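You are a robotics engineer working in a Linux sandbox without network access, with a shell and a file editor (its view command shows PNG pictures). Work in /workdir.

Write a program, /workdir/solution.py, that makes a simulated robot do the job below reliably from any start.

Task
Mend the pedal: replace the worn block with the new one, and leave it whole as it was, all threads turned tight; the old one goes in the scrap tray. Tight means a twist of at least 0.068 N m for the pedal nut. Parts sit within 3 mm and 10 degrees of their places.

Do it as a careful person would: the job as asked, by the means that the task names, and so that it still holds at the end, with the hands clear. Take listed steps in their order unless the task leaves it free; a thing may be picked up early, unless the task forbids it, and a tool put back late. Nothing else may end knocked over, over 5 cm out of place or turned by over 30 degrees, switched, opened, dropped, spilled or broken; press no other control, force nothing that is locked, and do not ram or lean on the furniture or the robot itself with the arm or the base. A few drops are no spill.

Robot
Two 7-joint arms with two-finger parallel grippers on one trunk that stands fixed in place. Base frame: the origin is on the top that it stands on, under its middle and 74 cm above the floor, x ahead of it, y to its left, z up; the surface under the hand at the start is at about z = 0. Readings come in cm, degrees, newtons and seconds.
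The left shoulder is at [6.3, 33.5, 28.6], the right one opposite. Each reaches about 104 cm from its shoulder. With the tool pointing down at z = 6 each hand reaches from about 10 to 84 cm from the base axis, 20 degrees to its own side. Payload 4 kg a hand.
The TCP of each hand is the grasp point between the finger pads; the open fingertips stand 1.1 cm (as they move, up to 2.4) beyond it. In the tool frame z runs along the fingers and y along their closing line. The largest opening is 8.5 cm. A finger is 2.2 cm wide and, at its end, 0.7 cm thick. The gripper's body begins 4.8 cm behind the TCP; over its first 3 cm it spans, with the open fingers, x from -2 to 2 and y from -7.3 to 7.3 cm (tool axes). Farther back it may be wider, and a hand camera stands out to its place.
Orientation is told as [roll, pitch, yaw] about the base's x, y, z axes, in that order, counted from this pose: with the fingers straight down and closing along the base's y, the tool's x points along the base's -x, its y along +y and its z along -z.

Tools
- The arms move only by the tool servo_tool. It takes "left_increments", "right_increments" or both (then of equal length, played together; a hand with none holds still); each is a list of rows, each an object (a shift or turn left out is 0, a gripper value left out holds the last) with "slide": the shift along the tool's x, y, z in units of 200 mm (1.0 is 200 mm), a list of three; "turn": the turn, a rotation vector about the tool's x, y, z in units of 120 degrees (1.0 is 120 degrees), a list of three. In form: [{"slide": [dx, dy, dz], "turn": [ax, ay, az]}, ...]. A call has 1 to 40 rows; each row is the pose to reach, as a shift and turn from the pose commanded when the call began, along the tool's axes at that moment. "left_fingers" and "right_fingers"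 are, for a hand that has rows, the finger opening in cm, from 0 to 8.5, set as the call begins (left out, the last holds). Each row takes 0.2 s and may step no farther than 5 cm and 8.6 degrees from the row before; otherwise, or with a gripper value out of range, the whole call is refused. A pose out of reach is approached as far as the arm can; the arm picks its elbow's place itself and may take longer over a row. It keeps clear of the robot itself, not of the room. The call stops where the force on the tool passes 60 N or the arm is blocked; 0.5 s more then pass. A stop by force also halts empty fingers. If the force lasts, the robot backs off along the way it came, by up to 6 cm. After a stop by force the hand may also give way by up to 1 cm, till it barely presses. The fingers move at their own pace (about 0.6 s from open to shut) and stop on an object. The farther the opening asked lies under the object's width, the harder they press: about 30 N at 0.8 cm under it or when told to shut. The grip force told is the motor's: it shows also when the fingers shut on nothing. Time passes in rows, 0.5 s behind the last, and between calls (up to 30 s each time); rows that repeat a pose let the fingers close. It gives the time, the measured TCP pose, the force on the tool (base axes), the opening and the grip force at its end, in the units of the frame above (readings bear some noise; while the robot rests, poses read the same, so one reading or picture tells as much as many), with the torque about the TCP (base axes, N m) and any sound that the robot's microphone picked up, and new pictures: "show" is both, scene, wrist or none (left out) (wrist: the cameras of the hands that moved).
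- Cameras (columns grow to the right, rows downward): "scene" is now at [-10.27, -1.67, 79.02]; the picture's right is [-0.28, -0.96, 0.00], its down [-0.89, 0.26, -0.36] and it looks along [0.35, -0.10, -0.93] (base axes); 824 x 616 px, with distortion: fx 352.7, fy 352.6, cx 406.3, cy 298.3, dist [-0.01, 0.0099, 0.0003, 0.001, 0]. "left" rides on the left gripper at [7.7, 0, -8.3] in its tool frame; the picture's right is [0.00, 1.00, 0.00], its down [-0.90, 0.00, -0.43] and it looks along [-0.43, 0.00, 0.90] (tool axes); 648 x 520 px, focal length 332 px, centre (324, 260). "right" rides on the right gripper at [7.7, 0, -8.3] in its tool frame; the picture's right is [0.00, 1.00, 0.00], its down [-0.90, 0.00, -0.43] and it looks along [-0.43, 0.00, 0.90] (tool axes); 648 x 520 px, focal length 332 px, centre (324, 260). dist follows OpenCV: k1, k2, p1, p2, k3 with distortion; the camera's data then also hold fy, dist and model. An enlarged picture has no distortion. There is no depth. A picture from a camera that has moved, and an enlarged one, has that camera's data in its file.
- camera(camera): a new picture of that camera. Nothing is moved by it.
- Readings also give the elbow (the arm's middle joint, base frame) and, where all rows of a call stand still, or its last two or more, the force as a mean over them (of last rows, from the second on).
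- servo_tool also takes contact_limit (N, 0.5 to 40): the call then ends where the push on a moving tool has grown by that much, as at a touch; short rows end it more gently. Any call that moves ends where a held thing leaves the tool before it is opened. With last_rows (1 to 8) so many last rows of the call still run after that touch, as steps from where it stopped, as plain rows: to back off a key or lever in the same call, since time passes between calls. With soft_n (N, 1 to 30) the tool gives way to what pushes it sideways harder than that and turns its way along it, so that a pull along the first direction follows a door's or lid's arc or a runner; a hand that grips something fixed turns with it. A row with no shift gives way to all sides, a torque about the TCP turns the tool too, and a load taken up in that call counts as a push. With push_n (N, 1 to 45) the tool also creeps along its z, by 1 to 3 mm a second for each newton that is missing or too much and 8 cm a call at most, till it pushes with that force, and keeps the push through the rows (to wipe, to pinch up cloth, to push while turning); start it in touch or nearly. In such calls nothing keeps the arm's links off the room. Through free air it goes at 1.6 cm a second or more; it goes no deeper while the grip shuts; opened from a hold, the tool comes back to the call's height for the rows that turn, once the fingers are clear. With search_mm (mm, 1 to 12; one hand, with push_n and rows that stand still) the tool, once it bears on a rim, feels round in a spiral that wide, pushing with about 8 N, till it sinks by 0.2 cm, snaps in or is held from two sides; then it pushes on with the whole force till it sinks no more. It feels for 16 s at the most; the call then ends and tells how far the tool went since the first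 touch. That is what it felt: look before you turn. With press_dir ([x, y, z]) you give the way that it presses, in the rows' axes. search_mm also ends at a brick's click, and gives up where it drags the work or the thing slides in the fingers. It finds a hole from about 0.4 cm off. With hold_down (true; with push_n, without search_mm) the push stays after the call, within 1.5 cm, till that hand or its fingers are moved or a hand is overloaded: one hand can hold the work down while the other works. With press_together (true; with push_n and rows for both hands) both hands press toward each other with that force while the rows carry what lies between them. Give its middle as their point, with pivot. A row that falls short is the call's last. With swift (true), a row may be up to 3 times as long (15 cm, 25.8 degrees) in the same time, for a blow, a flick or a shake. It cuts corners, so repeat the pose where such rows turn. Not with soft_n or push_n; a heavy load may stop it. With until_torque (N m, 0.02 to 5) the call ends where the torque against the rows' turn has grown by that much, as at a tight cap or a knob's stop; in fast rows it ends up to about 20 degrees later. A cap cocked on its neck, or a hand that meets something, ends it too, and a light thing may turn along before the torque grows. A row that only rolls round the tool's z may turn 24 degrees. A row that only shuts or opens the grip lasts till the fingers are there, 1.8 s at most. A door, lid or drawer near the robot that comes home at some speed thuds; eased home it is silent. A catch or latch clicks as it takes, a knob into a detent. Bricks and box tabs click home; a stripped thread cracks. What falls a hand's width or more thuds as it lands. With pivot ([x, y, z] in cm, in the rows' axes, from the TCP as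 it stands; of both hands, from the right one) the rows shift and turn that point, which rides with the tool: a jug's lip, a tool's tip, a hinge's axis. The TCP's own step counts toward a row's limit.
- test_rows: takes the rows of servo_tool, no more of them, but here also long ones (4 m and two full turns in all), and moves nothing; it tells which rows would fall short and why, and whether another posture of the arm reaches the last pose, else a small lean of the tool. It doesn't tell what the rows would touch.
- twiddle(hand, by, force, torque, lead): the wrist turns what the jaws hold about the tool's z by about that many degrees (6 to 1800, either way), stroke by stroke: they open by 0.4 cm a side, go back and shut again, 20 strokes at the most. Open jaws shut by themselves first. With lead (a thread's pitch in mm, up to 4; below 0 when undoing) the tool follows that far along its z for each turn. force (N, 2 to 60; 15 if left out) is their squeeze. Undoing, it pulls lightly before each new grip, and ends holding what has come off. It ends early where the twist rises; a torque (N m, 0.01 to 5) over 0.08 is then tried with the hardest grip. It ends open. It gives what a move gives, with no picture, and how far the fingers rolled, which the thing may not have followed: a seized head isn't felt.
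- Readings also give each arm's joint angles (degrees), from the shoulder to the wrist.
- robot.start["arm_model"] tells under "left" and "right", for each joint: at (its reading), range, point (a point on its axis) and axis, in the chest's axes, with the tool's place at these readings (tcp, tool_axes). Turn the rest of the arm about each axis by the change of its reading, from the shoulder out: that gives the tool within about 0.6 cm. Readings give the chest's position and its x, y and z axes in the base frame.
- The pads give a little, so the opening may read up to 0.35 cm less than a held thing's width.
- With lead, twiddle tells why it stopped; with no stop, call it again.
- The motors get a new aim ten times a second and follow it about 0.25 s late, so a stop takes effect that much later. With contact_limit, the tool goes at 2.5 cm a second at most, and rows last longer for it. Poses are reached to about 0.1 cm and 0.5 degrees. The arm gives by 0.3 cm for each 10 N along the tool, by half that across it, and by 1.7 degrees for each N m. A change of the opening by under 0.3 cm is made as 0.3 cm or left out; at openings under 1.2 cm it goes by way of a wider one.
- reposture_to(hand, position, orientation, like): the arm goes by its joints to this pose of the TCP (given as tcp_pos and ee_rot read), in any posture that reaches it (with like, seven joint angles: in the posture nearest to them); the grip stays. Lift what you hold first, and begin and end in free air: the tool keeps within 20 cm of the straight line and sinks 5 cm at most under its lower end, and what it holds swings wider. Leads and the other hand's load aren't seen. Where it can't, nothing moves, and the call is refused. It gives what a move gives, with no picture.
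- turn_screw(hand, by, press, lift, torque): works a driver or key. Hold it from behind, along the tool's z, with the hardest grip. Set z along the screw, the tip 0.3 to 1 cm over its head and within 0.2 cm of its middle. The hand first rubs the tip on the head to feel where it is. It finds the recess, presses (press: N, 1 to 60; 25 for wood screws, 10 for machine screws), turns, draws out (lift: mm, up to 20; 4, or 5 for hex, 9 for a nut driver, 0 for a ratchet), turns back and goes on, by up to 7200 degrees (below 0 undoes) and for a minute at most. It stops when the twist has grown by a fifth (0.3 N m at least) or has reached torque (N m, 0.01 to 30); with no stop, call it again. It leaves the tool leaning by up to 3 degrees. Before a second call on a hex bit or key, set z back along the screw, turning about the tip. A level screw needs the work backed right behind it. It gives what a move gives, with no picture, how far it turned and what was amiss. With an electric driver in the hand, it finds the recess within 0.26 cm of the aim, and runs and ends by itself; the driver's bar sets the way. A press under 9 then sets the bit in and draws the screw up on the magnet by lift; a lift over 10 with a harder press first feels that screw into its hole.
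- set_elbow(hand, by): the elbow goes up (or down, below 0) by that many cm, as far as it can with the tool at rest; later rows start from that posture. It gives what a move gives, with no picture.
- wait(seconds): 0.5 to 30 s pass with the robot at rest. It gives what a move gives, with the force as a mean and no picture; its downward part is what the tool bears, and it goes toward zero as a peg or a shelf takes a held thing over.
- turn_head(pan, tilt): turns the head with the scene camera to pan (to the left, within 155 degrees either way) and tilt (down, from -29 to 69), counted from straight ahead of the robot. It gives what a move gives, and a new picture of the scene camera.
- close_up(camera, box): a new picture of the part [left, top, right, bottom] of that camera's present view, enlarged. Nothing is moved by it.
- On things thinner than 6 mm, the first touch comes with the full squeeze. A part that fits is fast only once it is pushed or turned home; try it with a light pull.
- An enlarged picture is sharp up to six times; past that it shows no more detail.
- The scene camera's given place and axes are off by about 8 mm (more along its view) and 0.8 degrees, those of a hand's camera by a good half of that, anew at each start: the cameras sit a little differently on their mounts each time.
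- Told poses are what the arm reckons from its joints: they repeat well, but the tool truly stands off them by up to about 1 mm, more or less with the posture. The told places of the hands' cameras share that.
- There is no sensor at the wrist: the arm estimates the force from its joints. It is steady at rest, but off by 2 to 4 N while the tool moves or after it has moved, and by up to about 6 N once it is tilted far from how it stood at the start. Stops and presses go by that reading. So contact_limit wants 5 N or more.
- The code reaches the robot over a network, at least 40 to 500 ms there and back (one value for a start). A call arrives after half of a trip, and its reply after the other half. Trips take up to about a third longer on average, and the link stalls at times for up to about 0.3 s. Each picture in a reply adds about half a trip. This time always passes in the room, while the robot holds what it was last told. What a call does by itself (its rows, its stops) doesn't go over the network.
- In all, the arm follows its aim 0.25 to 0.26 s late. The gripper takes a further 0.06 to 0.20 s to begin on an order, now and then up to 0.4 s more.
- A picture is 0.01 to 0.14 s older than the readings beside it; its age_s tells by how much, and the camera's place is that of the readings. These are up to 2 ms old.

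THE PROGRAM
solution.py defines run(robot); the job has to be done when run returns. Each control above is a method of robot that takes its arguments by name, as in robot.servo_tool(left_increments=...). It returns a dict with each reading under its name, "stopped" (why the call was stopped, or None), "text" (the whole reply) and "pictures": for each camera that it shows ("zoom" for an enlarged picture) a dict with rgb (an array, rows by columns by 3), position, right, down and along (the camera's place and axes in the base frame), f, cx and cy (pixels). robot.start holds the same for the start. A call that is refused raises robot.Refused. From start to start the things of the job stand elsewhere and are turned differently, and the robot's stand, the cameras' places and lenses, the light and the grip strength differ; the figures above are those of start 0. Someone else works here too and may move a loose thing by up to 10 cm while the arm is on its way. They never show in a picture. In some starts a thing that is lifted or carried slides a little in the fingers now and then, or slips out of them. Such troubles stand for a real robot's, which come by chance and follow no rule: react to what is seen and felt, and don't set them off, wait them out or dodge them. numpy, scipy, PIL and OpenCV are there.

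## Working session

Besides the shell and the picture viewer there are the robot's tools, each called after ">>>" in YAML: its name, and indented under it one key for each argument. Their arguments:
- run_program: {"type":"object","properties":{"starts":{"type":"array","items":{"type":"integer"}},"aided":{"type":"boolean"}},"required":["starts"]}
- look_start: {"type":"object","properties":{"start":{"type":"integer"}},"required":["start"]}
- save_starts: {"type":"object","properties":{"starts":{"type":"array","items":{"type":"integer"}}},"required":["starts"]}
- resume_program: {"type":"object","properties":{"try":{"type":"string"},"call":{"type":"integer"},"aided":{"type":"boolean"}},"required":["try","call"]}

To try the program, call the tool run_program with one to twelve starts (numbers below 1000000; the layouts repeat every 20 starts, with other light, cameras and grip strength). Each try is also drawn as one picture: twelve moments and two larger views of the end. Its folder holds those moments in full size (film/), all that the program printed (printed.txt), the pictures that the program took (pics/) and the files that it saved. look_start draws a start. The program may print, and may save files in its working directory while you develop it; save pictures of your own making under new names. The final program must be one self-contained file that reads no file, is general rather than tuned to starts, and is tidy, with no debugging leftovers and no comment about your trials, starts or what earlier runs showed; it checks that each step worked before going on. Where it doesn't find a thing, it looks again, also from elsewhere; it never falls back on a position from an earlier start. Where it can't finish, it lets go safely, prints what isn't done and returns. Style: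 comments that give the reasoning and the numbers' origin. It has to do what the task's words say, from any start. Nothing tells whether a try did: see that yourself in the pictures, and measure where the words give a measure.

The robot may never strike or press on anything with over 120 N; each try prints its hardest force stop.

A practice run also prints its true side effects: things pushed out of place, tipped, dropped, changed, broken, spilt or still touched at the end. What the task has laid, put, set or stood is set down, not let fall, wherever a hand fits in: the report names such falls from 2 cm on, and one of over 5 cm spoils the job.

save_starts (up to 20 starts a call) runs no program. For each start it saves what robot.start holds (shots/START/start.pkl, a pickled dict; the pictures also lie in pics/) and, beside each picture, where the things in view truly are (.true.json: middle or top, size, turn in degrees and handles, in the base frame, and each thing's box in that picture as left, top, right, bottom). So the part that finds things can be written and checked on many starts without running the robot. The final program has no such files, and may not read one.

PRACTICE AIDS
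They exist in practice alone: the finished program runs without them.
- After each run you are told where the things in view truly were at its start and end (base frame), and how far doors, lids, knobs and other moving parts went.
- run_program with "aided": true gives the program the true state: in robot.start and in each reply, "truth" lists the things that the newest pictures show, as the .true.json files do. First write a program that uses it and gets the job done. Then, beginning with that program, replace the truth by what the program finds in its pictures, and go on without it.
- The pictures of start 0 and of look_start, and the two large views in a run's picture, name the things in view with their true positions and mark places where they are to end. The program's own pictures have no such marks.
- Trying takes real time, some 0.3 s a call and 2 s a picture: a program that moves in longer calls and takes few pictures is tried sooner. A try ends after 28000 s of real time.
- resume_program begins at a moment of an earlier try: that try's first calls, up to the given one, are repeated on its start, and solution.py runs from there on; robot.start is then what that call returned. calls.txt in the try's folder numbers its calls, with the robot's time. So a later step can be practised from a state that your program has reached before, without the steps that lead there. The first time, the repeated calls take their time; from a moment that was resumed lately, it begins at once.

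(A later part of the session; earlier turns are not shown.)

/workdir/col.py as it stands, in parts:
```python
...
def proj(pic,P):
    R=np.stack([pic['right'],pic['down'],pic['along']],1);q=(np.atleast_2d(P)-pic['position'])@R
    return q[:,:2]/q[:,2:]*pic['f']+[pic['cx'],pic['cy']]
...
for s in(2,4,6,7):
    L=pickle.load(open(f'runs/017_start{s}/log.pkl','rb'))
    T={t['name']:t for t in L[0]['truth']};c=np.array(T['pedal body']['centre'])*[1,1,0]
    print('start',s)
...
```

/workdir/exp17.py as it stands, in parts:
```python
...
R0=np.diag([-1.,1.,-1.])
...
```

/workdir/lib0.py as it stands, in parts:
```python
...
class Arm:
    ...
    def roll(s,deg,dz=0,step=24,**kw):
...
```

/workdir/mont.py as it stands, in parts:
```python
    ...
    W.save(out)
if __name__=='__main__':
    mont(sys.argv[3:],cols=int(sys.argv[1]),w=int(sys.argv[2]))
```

View /workdir/v/m.png

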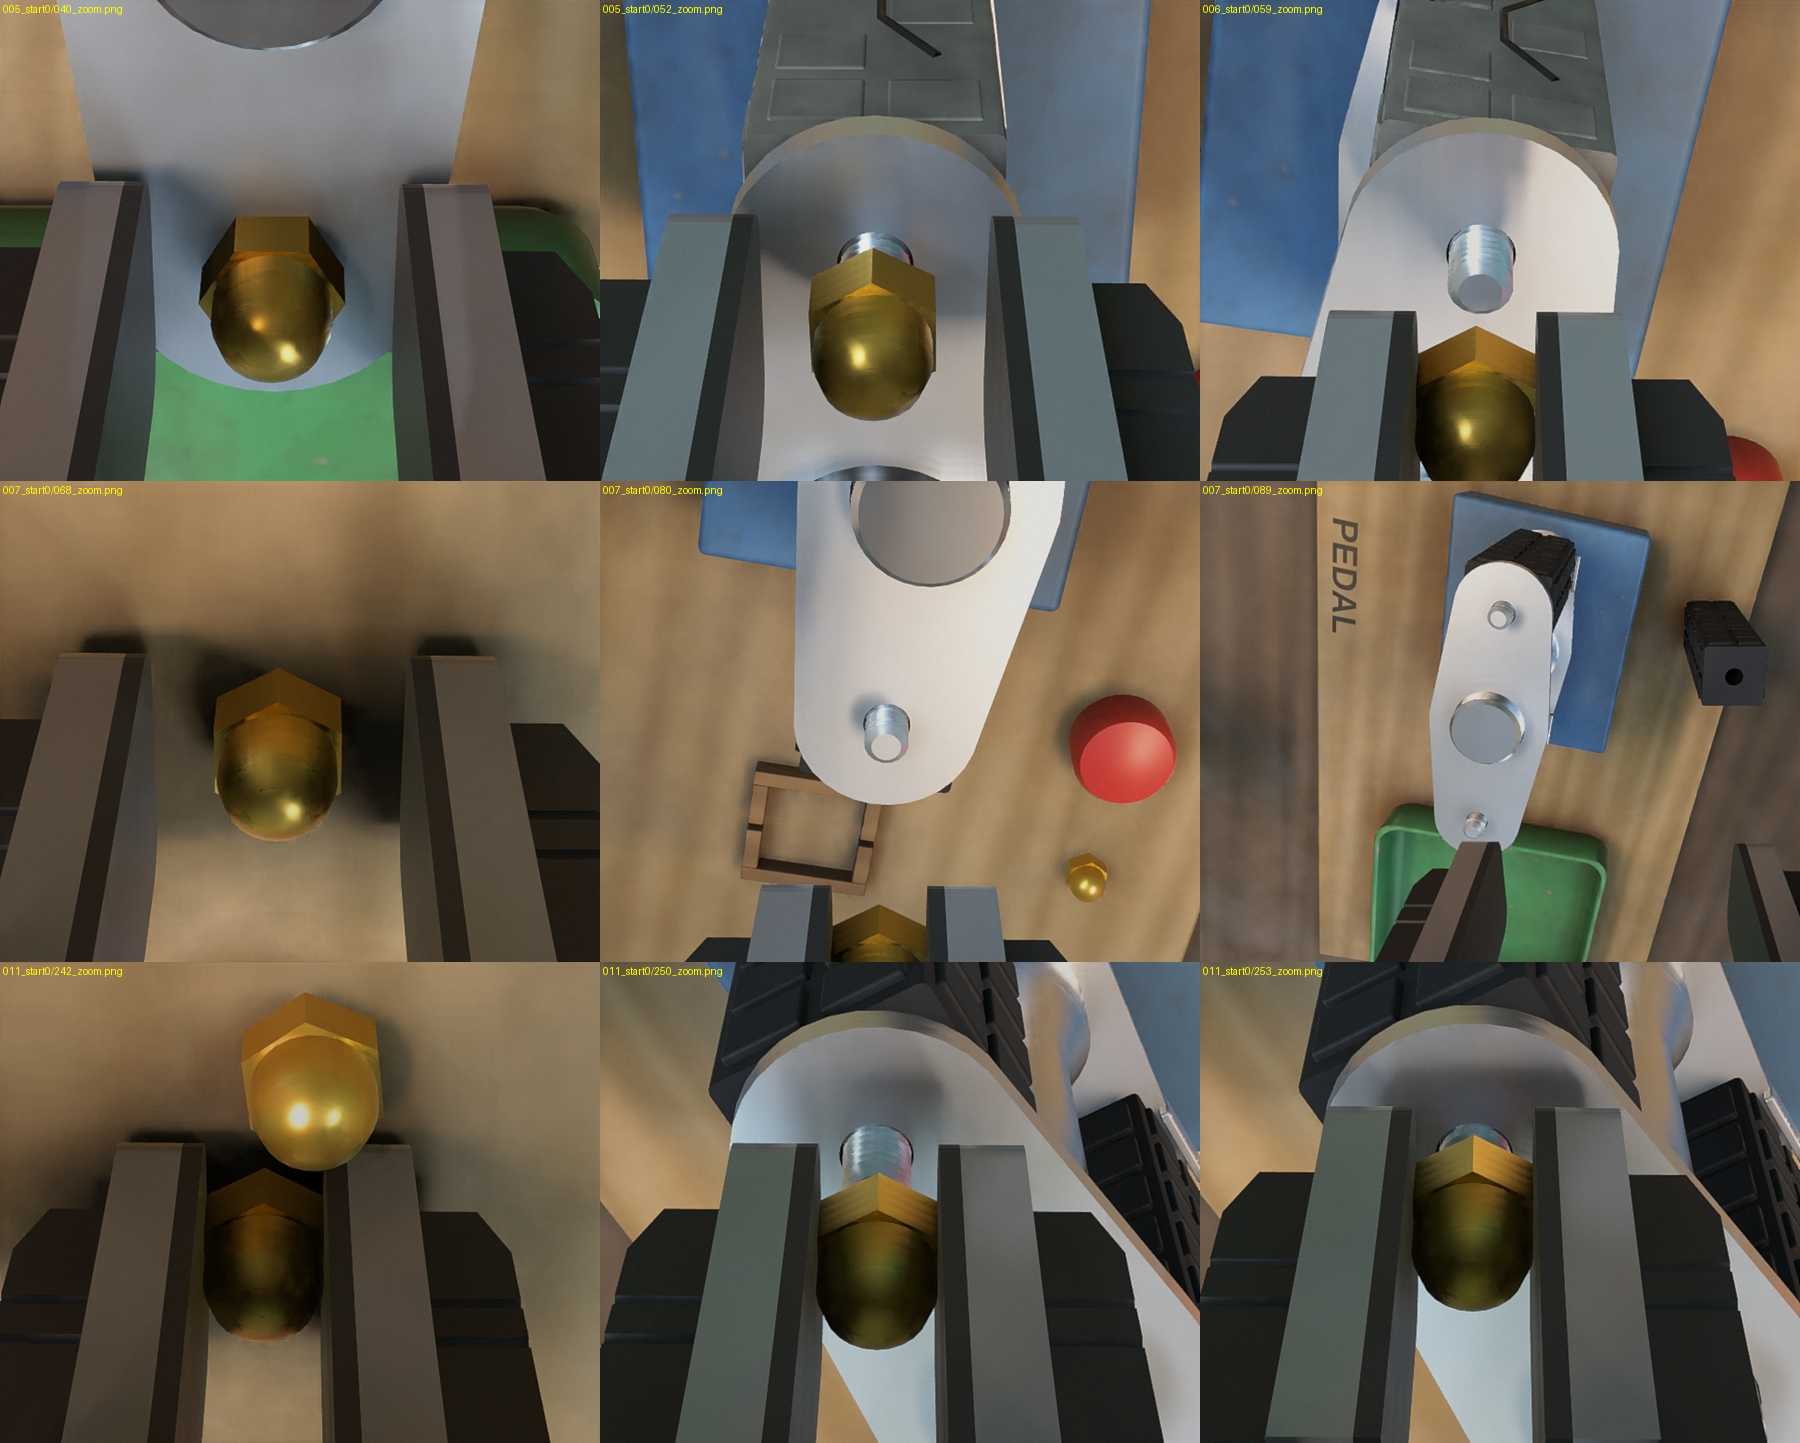

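```bash
cd /workdir && cat > vis.py <<'E'
import numpy as np, cv2
from scipy.spatial.transform import Rotation as Rot
from scipy.optimize import least_squares
def Rz(a): 
    c,s=np.cos(np.radians(a)),np.sin(np.radians(a));return np.array([[c,-s,0],[s,c,0],[0,0,1.]])
def ramp(x,a,b): return np.clip((x-a)/(b-a),0,1)
class View:
    def __init__(s,pic,mount=np.zeros(6),cast=(0,0)):
        s.rgb=pic['rgb'].astype(np.float32)
        s.R0=np.stack([pic['right'],pic['down'],pic['along']],1);s.p0=np.array(pic['position'],float)
        s.f=pic['f'];s.c=np.array([pic['cx'],pic['cy']])-.5
        s.mount(mount)
        l=np.log(cv2.GaussianBlur(s.rgb,(0,0),1.)+8)
        rg=l[...,0]-l[...,1]-cast[0];gb=l[...,1]-l[...,2]-cast[1]
        s.rg,s.gb,s.lum=rg,gb,l.mean(2)
        s.maps=dict(cool=ramp(rg+gb,.35,-.1),red=ramp(rg-.5*np.maximum(gb,0),.2,.5),brass=ramp(gb,.45,.75)*ramp(rg,-.2,0)*ramp(rg,.75,.55),
          green=ramp(rg,0,-.25)*ramp(gb,0,.2))
    def mount(s,m):
        s.R=s.R0@Rot.from_rotvec(m[3:],degrees=True).as_matrix();s.p=s.p0+s.R0@m[:3]
    def project(s,P):
        q=(P-s.p)@s.R;return q[...,:2]/q[...,2:]*s.f+s.c
    def on_level(s,uv,z):
        uv=np.asarray(uv,float)
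        d=np.concatenate([(uv-s.c)/s.f,np.ones(uv.shape[:-1]+(1,))],-1)@s.R.T
        return s.p+d*((z-s.p[2])/d[...,2:])
def ring(r,z,x=0,y=0,n=48,ph=0):
    a=np.arange(n)*2*np.pi/n+ph;return np.stack([x+r*np.cos(a),y+r*np.sin(a),np.full(n,z)],1)
def lathe(prof,**k): return np.vstack([ring(r,z,**k) for r,z in prof])
def box(a,b,z0,z1,r=0):
    out=[]
    for sx in(-1,1):
        for sy in(-1,1):
            for z,sz in((z0,0),(z1-r,1)):
                for e in(np.radians([0,30,60,90]) if sz and r else[0]):
                    for t in(np.radians([0,30,60,90]) if r else[0]):
                        out.append([sx*(a/2-r+r*np.cos(e)*np.cos(t)),sy*(b/2-r+r*np.cos(e)*np.sin(t)),z+r*np.sin(e)])
    return np.array(out)
def outline(view,P,gap):
    uv=view.project(P)
    a=cv2.convexHull(uv.astype(np.float32),returnPoints=False).ravel();b=np.roll(a,-1)
    e=uv[b]-uv[a];ln=np.linalg.norm(e,axis=1);cum=np.r_[0,np.cumsum(ln)]
    s=(np.arange(gap)+.5)*cum[-1]/gap
    k=np.searchsorted(cum,s)-1;t=(s-cum[k])/ln[k]
    n=np.stack([e[k,1],-e[k,0]],1)/ln[k,None]
    return a[k],b[k],t[:,None],n
def cover(view,solids,grow=3):
    m=np.zeros(view.rgb.shape[:2],np.uint8)
    for P in solids:
        cv2.fillConvexPoly(m,cv2.convexHull(np.round(view.project(P)).astype(np.int32)),1)
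    return cv2.dilate(m,np.ones((2*grow+1,)*2,np.uint8))
def sample(img,uv):
    uv=uv.astype(np.float32);return cv2.remap(img,uv[...,0],uv[...,1],cv2.INTER_LINEAR,borderMode=cv2.BORDER_REPLICATE)
def edges(view,cls,uv,n,reach,W=4):
    t=np.arange(-reach-W,reach+W+1.)
    g=uv[:,None]+t[None,:,None]*n[:,None]
    pr=sample(view.maps[cls],g);cs=np.cumsum(np.pad(pr,((0,0),(1,0))),1)
    i=np.arange(W,len(t)-W)
    step=(cs[:,i]-cs[:,i-W]-cs[:,i+W+1]+cs[:,i+1])/W
    j=np.argmax(step-.15*np.abs(t[i])/reach,1);strength=step[np.arange(len(j)),j]
    t0=t[i][j]
    dt=np.arange(-3,3.01,.5)
    g=uv[:,None]+(t0[:,None]+dt)[...,None]*n[:,None]
    tang=np.stack([-n[:,1],n[:,0]],1)[:,None]
    c=sum(sample(view.rgb,g+k*tang) for k in(-1.5,-.5,.5,1.5))
    d=((c[:,2:]-c[:,:-2])**2).sum(2);w=np.maximum(d-.4*d.max(1,keepdims=True),0)+1e-6
    return t0+(w*dt[1:-1]).sum(1)/w.sum(1),strength
E
cat > cal.py <<'E'
import pickle,sys
from vis import *
D=dict(bx=8.,by=10.,bz=3.9,br=.15,cr=1.3,cr2=1.25,cz=14.9,nr=.47,nh=.55,nz=1.1,pr=1.3)
def shapes(D):
    nut=lambda y:np.vstack([lathe([(.577,13.5),(.577,13.5+D['nh'])],y=y,n=6),lathe([(D['nr']*np.cos(e),13.5+D['nz']-D['nr']+D['nr']*np.sin(e)) for e in np.radians(range(0,91,15))],y=y,n=24)])
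    plate=np.vstack([lathe([(D['pr'],z) for z in(13.2,13.5)],y=y) for y in(-3.3,3.3)]+[[[x,0,z] for x in(-1.7,1.7) for z in(13.2,13.5)]])
    return dict(base=box(D['bx'],D['by'],.9,D['bz'],D['br']),cap=lathe([(D['cr'],13.5),(D['cr2'],D['cz'])]),n1=nut(3.3),n2=nut(-3.3),plate=plate,frame=box(3.4,9.4,5.2,13.5))
CL=dict(base=('cool',['frame'],120),cap=('red',[],60),n1=('brass',[],30),n2=('brass',[],30))
def calib(views,pose,free=(),D=D,use=CL,show=None,reaches=(40,20,8,4,3),m0=None):
    x=np.r_[pose,np.zeros(6) if m0 is None else m0,[D[k] for k in free]]
    def geo(x):
        for v in views:v.mount(x[3:9])
        S=shapes({**D,**dict(zip(free,x[9:]))})
        return {k:P@Rz(x[2]).T+[x[0],x[1],0] for k,P in S.items()}
    for reach in reaches:
        S=geo(x);obs=[]
        for v in views:
            for k,(cls,occ,N) in use.items():
                a,b,t,n=outline(v,S[k],N);uv=v.project(S[k][a]*(1-t)+S[k][b]*t)
                ok=(uv>6).all(1)&(uv<[642,514]).all(1)
                ij=np.clip(np.round(uv).astype(int),0,[647,519])
                ok&=cover(v,[S[o] for o in occ])[ij[:,1],ij[:,0]]==0
                d,st=edges(v,cls,uv,n,reach);ok&=st>.4
                obs.append((v,k,a[ok],b[ok],t[ok],n[ok],(uv+d[:,None]*n)[ok]))
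        def res(x):
            S=geo(x)
            r=[((v.project(S[k][a]*(1-t)+S[k][b]*t)-g)*n).sum(1) for v,k,a,b,t,n,g in obs]
            return np.concatenate(r+[x[3:6]/.5,x[6:9]/.5])
        x=least_squares(res,x,loss='cauchy',f_scale=max(1,reach/4),x_scale='jac').x
    S=geo(x)
    rep={}
    for v,k,a,b,t,n,g in obs:
        r=((v.project(S[k][a]*(1-t)+S[k][b]*t)-g)*n).sum(1);rep.setdefault(k,[]).append('%d:%.1f/%.1f'%(len(r),np.median(r) if len(r) else 0,np.median(abs(r)) if len(r) else 0))
    if show:
        ims=[]
        for v in views:
            im=v.rgb.astype(np.uint8).copy()
            for k in S:
                if k!='frame':cv2.polylines(im,[cv2.convexHull((v.project(S[k])*16).astype(np.int32))],True,(0,255,0),1,cv2.LINE_AA,4)
            for o in obs:
                if o[0] is v:
                    for g in o[6]:cv2.circle(im,tuple((g*16).astype(int)),20,(255,0,255),-1,cv2.LINE_AA,4)
            ims.append(im)
        cv2.imwrite(show,np.vstack([np.hstack(ims[:3]),np.hstack(ims[3:6])])[...,::-1])
    return x,rep
if __name__=='__main__':
  np.set_printoptions(precision=3,suppress=True,linewidth=200)
  for s in(2,4,6,7):
    L=pickle.load(open(f'runs/017_start{s}/log.pkl','rb'))
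    T={t['name']:t for t in L[0]['truth']};c=np.array(T['pedal body']['centre'])
    V=[View(e['pic']) for e in L if e['tag']=='cal']
    x,rep=calib(V,[c[0],c[1],0])
    print(s,x-np.r_[c[:2],np.zeros(7)]);print(rep)
    free=('bx','by','bz','br','cr','cr2','nr','nh')
    x,rep=calib(V,x[:3],free,m0=x[3:9],reaches=(6,4,3),show=f'v/cal{s}.png')
    print(s,x[:9]-np.r_[c[:2],np.zeros(7)],dict(zip(free,x[9:].round(3).tolist())));print(rep)
E
time python3 cal.py
```

```text
2 [-0.132 -0.044  0.105 -0.191  0.097  0.029 -0.201 -0.339 -0.186]
{'base': ['42:0.5/0.5', '102:1.1/1.1', '53:1.3/1.3', '102:1.1/1.1', '51:-0.1/0.4', '103:0.8/0.8', '50:-1.2/1.5'], 'cap': ['60:2.1/2.4', '60:0.9/1.0', '46:-0.0/0.6', '60:1.2/1.3', '60:-0.3/1.0', '60:0.2/0.7', '60:0.3/0.7'], 'n1': ['23:-0.8/2.2', '25:1.0/1.0', '23:0.1/1.4', '21:0.1/1.7', '22:1.2/1.4', '24:1.7/1.7', '22:0.6/1.2'], 'n2': ['22:0.7/2.3', '23:0.5/1.7', '24:0.0/1.1', '21:1.1/1.1', '21:0.9/1.1', '22:0.2/1.3', '23:0.3/0.8']}
2 [-0.133 -0.046  0.035 -0.195  0.031  0.169 -0.289 -0.334 -0.108] {'bx': 7.91, 'by': 9.916, 'bz': 3.763, 'br': 0.101, 'cr': 1.297, 'cr2': 1.206, 'nr': 0.469, 'nh': 0.253}
{'base': ['41:-0.3/0.3', '102:0.4/0.7', '53:0.5/0.6', '101:-0.1/0.6', '51:-0.1/0.4', '103:0.2/0.4', '51:-1.1/1.1'], 'cap': ['60:1.0/1.4', '53:-0.2/0.6', '45:-1.3/1.8', '60:0.3/1.0', '60:-0.0/0.6', '60:0.0/0.6', '60:-0.2/1.1'], 'n1': ['24:-0.1/0.8', '26:1.4/1.4', '26:0.8/1.8', '23:-0.1/0.4', '24:0.2/0.3', '28:0.9/0.9', '23:0.0/1.0'], 'n2': ['26:0.2/1.0', '24:-0.1/0.6', '27:0.9/1.1', '23:1.2/1.2', '22:0.2/0.5', '23:0.0/0.5', '24:-0.1/0.7']}
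4 [-0.026 -0.027 -0.255 -0.894  0.043 -0.637 -0.005 -0.441 -0.274]
{'base': ['43:0.7/0.7', '102:0.8/0.8', '54:1.1/1.1', '102:0.8/0.8', '51:-0.8/0.9', '104:0.6/0.6', '50:-0.2/0.6'], 'cap': ['46:-0.0/0.5', '60:1.2/1.2', '57:0.7/1.0', '60:1.5/1.5', '60:-0.2/0.9', '60:0.4/0.9', '60:-0.1/0.8'], 'n1': ['22:-0.0/1.0', '27:0.9/0.9', '18:-0.2/1.2', '21:-0.6/2.5', '21:0.9/1.0', '26:1.2/1.6', '17:-0.2/1.3'], 'n2': ['26:0.4/1.1', '21:0.5/1.5', '21:-0.6/1.5', '25:1.0/1.0', '23:1.3/1.3', '22:1.2/1.5', '24:1.1/1.3']}
4 [-0.027 -0.028 -0.172 -0.876  0.049 -0.476  0.109 -0.467 -0.325] {'bx': 7.975, 'by': 9.962, 'bz': 3.703, 'br': 0.158, 'cr': 1.297, 'cr2': 1.192, 'nr': 0.465, 'nh': -0.069}
{'base': ['43:0.0/0.5', '102:0.5/0.5', '53:0.5/0.5', '102:0.2/0.3', '51:-0.7/0.7', '104:0.1/0.3', '50:-0.3/0.3'], 'cap': ['50:-0.8/1.2', '60:0.5/1.0', '60:-0.1/1.1', '60:0.8/1.4', '60:-0.1/0.6', '60:0.4/1.3', '60:-0.1/0.6'], 'n1': ['24:0.3/0.5', '26:-0.1/0.4', '21:0.5/0.5', '23:0.3/1.1', '24:0.1/0.5', '29:0.7/1.1', '20:0.1/0.5'], 'n2': ['27:0.1/1.1', '27:0.1/0.7', '21:-0.9/1.0', '24:0.6/1.1', '22:0.4/0.8', '25:0.4/1.2', '27:0.6/0.7']}
6 [ 0.044  0.018 -0.189 -0.268  0.497 -0.341  0.045  0.282  0.258]
{'base': ['53:1.6/1.6', '102:0.7/0.7', '53:2.1/2.1', '102:0.5/0.5', '50:-0.5/0.5', '104:0.1/0.4', '50:-0.2/0.6'], 'cap': ['60:1.8/2.2', '60:1.4/1.8', '60:1.5/1.7', '60:1.6/1.8', '60:-0.1/0.4', '60:0.1/0.6', '60:-0.2/0.6'], 'n1': ['14:-2.7/2.7', '18:0.9/1.1', '6:0.3/1.7', '17:-1.5/3.3', '21:-0.0/1.6', '26:1.0/1.3', '18:-0.1/1.3'], 'n2': ['4:1.7/1.7', '17:-0.8/3.1', '14:-3.7/3.7', '17:0.3/0.8', '15:0.2/1.7', '19:-0.7/2.1', '19:-0.1/1.4']}
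6 [ 0.039  0.017 -0.124 -0.268  0.434 -0.087  0.096  0.293  0.211] {'bx': 7.932, 'by': 9.943, 'bz': 3.749, 'br': 0.153, 'cr': 1.297, 'cr2': 1.217, 'nr': 0.474, 'nh': 0.165}
{'base': ['53:0.5/0.7', '102:0.3/0.4', '53:0.7/0.7', '102:0.1/0.3', '50:-1.1/1.1', '83:-0.4/0.7', '50:-0.3/0.7'], 'cap': ['50:-0.2/0.5', '55:-0.3/0.8', '60:0.9/1.1', '60:0.2/1.2', '60:-0.1/0.6', '60:-0.1/0.7', '60:0.1/0.6'], 'n1': ['21:-0.4/0.5', '22:1.1/1.1', '9:0.7/0.7', '21:-0.3/0.6', '22:-0.3/0.5', '26:0.7/0.8', '22:0.7/0.9'], 'n2': ['5:-0.7/0.7', '21:-0.3/0.8', '16:-1.3/1.4', '21:0.2/1.0', '19:-0.0/0.5', '22:0.4/0.5', '21:0.3/0.7']}
7 [ 0.008 -0.011  0.191  0.151 -0.112 -0.51   0.143  0.254 -0.52 ]
{'base': ['46:1.6/1.6', '102:0.6/0.6', '53:0.9/0.9', '101:0.7/0.7', '50:-1.5/1.5', '103:0.4/0.6', '51:0.2/0.5'], 'cap': ['60:0.8/1.1', '50:0.2/0.7', '43:0.6/0.8', '60:0.5/1.0', '60:0.3/0.8', '60:0.3/0.9', '60:-0.4/0.9'], 'n1': ['23:0.2/0.8', '24:1.1/1.1', '18:-0.1/0.8', '22:0.5/1.4', '21:0.3/0.5', '25:0.5/0.7', '22:1.2/1.3'], 'n2': ['20:0.1/1.4', '23:-0.0/1.2', '17:-1.1/1.3', '21:1.2/1.2', '18:0.7/0.8', '23:0.6/1.1', '26:1.1/1.4']}
7 [ 0.009 -0.014  0.207  0.15  -0.119 -0.402  0.197  0.251 -0.536] {'bx': 7.981, 'by': 9.989, 'bz': 3.654, 'br': 0.17, 'cr': 1.304, 'cr2': 1.191, 'nr': 0.469, 'nh': 0.28}
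{'base': ['47:1.1/1.1', '102:0.0/0.3', '54:0.2/0.2', '101:0.5/0.9', '50:-1.4/1.4', '103:-0.2/0.5', '51:-0.1/0.2'], 'cap': ['60:0.1/1.1', '58:-0.1/1.2', '53:0.2/1.3', '60:0.1/1.3', '60:-0.1/1.0', '60:0.2/0.8', '60:-0.3/0.5'], 'n1': ['25:-0.5/0.6', '24:0.8/0.9', '19:0.6/0.6', '24:-0.3/0.6', '22:-0.2/0.3', '26:0.1/0.7', '25:1.1/1.1'], 'n2': ['20:-0.1/0.5', '24:0.5/1.3', '19:-0.3/0.5', '23:0.4/0.9', '20:-0.0/0.4', '25:-0.1/0.8', '29:1.0/1.0']}
real	0m8.889s
user	0m15.028s
sys	0m0.427s
```

View /workdir/v/cal4.png

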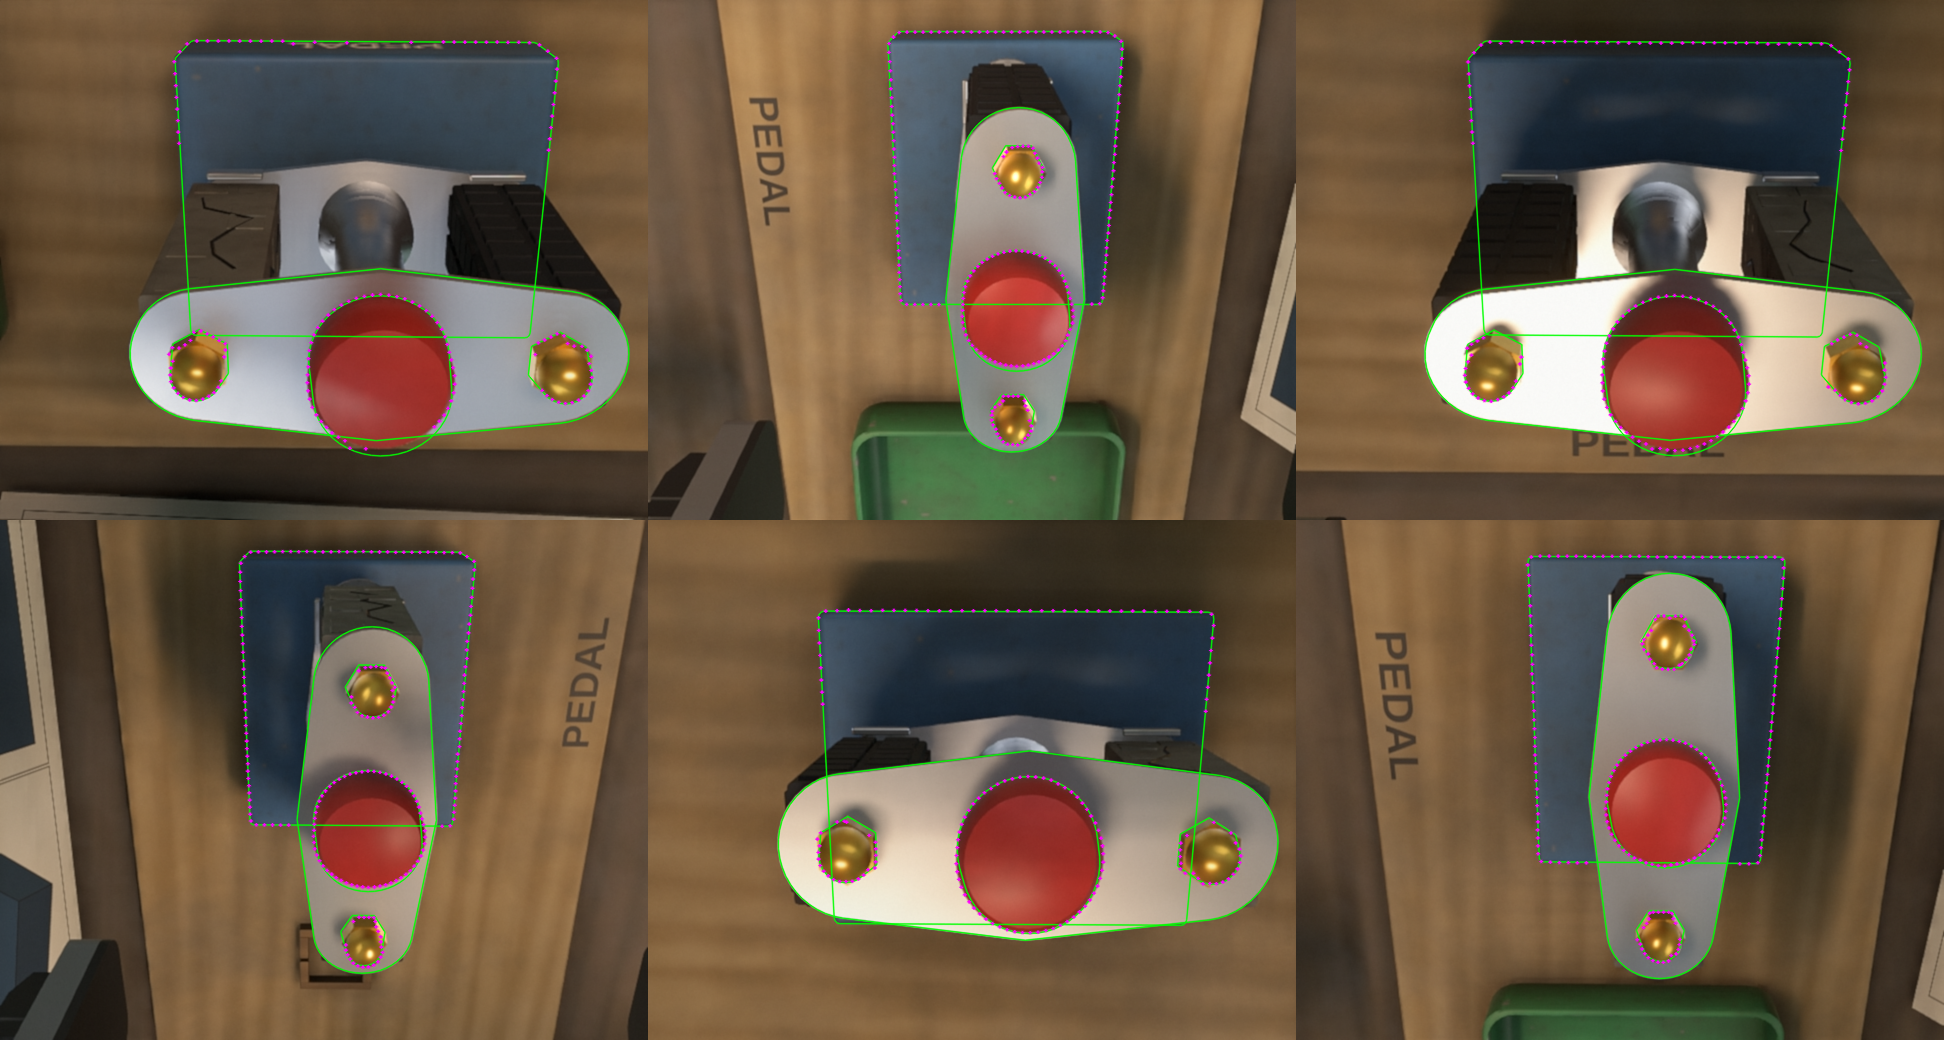

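```bash
cd /workdir && python3 - <<'E'
s=open('vis.py').read()
s=s.replace("""    pr=sample(view.maps[cls],g);cs=np.cumsum(np.pad(pr,((0,0),(1,0))),1)
    i=np.arange(W,len(t)-W)
    step=(cs[:,i]-cs[:,i-W]-cs[:,i+W+1]+cs[:,i+1])/W
""","""    pr=sample(view.maps[cls],g) if cls else np.log(sample(view.rgb,g)+20)*2
    cs=np.cumsum(np.concatenate([pr[:,:1]*0,pr],1),1)
    i=np.arange(W,len(t)-W)
    step=(cs[:,i]-cs[:,i-W]-cs[:,i+W+1]+cs[:,i+1])/W
    if not cls: step=np.minimum(np.linalg.norm(step,axis=2),1)
""")
open('vis.py','w').write(s)
s=open('cal.py').read()
s=s.replace("D=dict(bx=8.,by=10.,bz=3.9,br=.15,cr=1.3,cr2=1.25,cz=14.9,nr=.47,nh=.55,nz=1.1,pr=1.3)","D=dict(bx=8.,by=10.,bz=3.7,br=.15,cr=1.3,cr2=1.15,cz=14.9,ch=14.3,nr=.47,nh=.5,nz=1.1,pr=1.3,pa=1.7,b0=.9)")
s=s.replace("cap=lathe([(D['cr'],13.5),(D['cr2'],D['cz'])])","cap=lathe([(D['cr'],13.5),(D['cr'],D['ch']),(D['cr2'],D['cz'])])").replace("for x in(-1.7,1.7)","for x in(-D['pa'],D['pa'])").replace("D['by'],.9,","D['by'],D['b0'],")
s=s[:s.index("if __name__")]+'''
if __name__=='__main__':
  np.set_printoptions(precision=3,suppress=True,linewidth=200)
  for s in(2,4,6,7):
    L=pickle.load(open(f'runs/017_start{s}/log.pkl','rb'))
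    T={t['name']:t for t in L[0]['truth']};c=np.array(T['pedal body']['centre'])
    V=[View(e['pic']) for e in L if e['tag']=='cal']
    x,rep=calib(V,[c[0],c[1],0])
    print(s,x-np.r_[c[:2],np.zeros(7)])
    free=('bz','br','cr','cr2','ch','nr','nz','pr','pa','b0')
    use=dict(CL,plate=(None,['cap','n1','n2'],100))
    x,rep=calib(V,x[:3],free,m0=x[3:9],reaches=(4,3,3),show=f'v/cal{s}.png',use=use)
    print(s,x[:9]-np.r_[c[:2],np.zeros(7)],dict(zip(free,x[9:].round(3).tolist())));print(rep)
'''
open('cal.py','w').write(s)
E
python3 cal.py
```

```text
2 [-0.132 -0.044  0.082 -0.202  0.074  0.115 -0.17  -0.314 -0.144]
2 [-0.129 -0.041  0.091 -0.191  0.07   0.158 -0.159 -0.342 -0.132] {'bz': 3.593, 'br': 0.17, 'cr': 1.297, 'cr2': 1.052, 'ch': 14.466, 'nr': 0.437, 'nz': 1.143, 'pr': 1.303, 'pa': 1.712, 'b0': 1.111}
{'base': ['41:-0.8/0.8', '101:0.6/0.7', '54:0.2/0.3', '102:-0.2/0.8', '51:0.3/0.5', '103:0.6/0.7', '50:-1.1/1.1'], 'cap': ['60:-0.1/0.9', '60:0.0/0.2', '60:-0.4/0.7', '60:0.0/0.2', '60:0.1/0.3', '60:0.0/0.2', '60:0.0/0.4'], 'n1': ['25:0.4/0.7', '26:1.4/1.4', '26:0.7/1.8', '24:0.1/0.7', '23:0.7/0.9', '27:1.0/1.0', '23:0.7/0.9'], 'n2': ['26:0.5/0.8', '26:0.4/0.6', '26:0.7/1.2', '22:1.1/1.1', '23:0.7/0.7', '23:0.3/0.5', '23:0.5/0.7'], 'plate': ['91:-0.3/0.5', '100:-0.1/0.2', '89:1.5/1.5', '100:0.1/0.3', '100:0.3/0.4', '100:-0.4/0.4', '99:-0.1/0.3']}
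4 [-0.027 -0.029 -0.155 -0.892  0.052 -0.534  0.096 -0.436 -0.33 ]
4 [-0.028 -0.028 -0.231 -0.876  0.059 -0.515  0.106 -0.491 -0.246] {'bz': 3.694, 'br': 0.193, 'cr': 1.293, 'cr2': 1.081, 'ch': 14.51, 'nr': 0.435, 'nz': 1.175, 'pr': 1.308, 'pa': 1.716, 'b0': 1.158}
{'base': ['44:-0.6/0.8', '102:0.4/0.5', '54:-0.0/0.2', '102:0.0/0.3', '50:-0.4/0.4', '103:0.1/0.3', '50:-0.1/0.2'], 'cap': ['60:-0.3/0.7', '60:0.2/0.4', '60:-0.1/0.3', '60:-0.0/0.6', '60:-0.0/0.3', '60:0.3/0.4', '60:-0.1/0.2'], 'n1': ['24:0.5/0.9', '26:0.8/0.8', '18:0.6/0.6', '22:0.2/1.1', '21:0.5/0.8', '25:1.4/1.4', '18:0.3/0.7'], 'n2': ['27:0.2/0.8', '26:0.7/0.7', '21:-0.2/0.5', '24:0.8/1.0', '19:0.6/0.6', '24:0.8/0.9', '24:1.4/1.4'], 'plate': ['90:0.7/1.0', '100:-0.5/0.6', '88:0.0/0.3', '98:-0.4/0.5', '100:0.2/0.3', '100:-0.2/0.3', '100:0.1/0.2']}
6 [ 0.04   0.017 -0.202 -0.269  0.457 -0.139  0.149  0.287  0.253]
6 [ 0.037  0.019 -0.115 -0.269  0.431 -0.108  0.096  0.291  0.223] {'bz': 3.67, 'br': 0.218, 'cr': 1.301, 'cr2': 1.075, 'ch': 14.483, 'nr': 0.438, 'nz': 1.156, 'pr': 1.296, 'pa': 1.706, 'b0': 1.319}
{'base': ['53:-0.0/0.4', '102:0.1/0.3', '53:-0.0/0.2', '102:0.0/0.2', '50:-0.3/0.3', '87:-0.2/0.8', '50:0.6/0.7'], 'cap': ['60:-0.1/0.2', '60:0.1/0.5', '60:0.0/0.6', '60:0.1/0.3', '60:-0.0/0.2', '60:-0.1/0.5', '60:-0.0/0.3'], 'n1': ['20:0.0/0.6', '20:0.9/0.9', '10:0.5/0.5', '21:0.0/0.7', '22:0.2/0.6', '26:0.7/0.9', '21:1.2/1.2'], 'n2': ['5:-0.7/0.7', '21:0.2/0.5', '17:-0.6/1.2', '18:0.9/0.9', '20:1.1/1.1', '20:0.0/0.5', '22:0.5/0.5'], 'plate': ['90:0.0/0.5', '100:0.1/0.4', '91:-0.1/0.5', '100:0.2/0.3', '100:0.1/0.2', '100:-0.3/0.5', '100:0.1/0.4']}
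7 [ 0.01  -0.014  0.193  0.153 -0.116 -0.448  0.181  0.246 -0.523]
7 [ 0.007 -0.014  0.203  0.161 -0.122 -0.433  0.157  0.223 -0.512] {'bz': 3.684, 'br': 0.197, 'cr': 1.298, 'cr2': 1.072, 'ch': 14.496, 'nr': 0.439, 'nz': 1.175, 'pr': 1.3, 'pa': 1.709, 'b0': 1.193}
{'base': ['47:0.4/0.4', '102:-0.1/0.4', '54:-0.2/0.2', '101:0.2/0.8', '50:-0.9/0.9', '103:-0.1/0.4', '50:0.3/0.3'], 'cap': ['60:-0.2/0.3', '60:0.2/0.8', '56:-0.2/0.5', '60:0.2/0.3', '60:0.1/0.2', '60:0.1/0.3', '60:-0.1/0.2'], 'n1': ['23:-0.1/0.5', '24:1.1/1.1', '19:0.6/0.6', '25:0.2/0.4', '21:0.1/0.3', '24:0.3/0.3', '23:1.2/1.2'], 'n2': ['19:-0.2/0.5', '24:0.8/1.0', '19:0.2/0.4', '22:1.0/1.0', '20:0.6/0.7', '25:0.2/0.6', '27:0.7/0.7'], 'plate': ['88:-0.4/0.5', '100:0.4/0.6', '90:0.2/0.5', '100:0.1/0.3', '100:-0.0/0.2', '100:-0.3/0.3', '100:0.3/0.3']}
```

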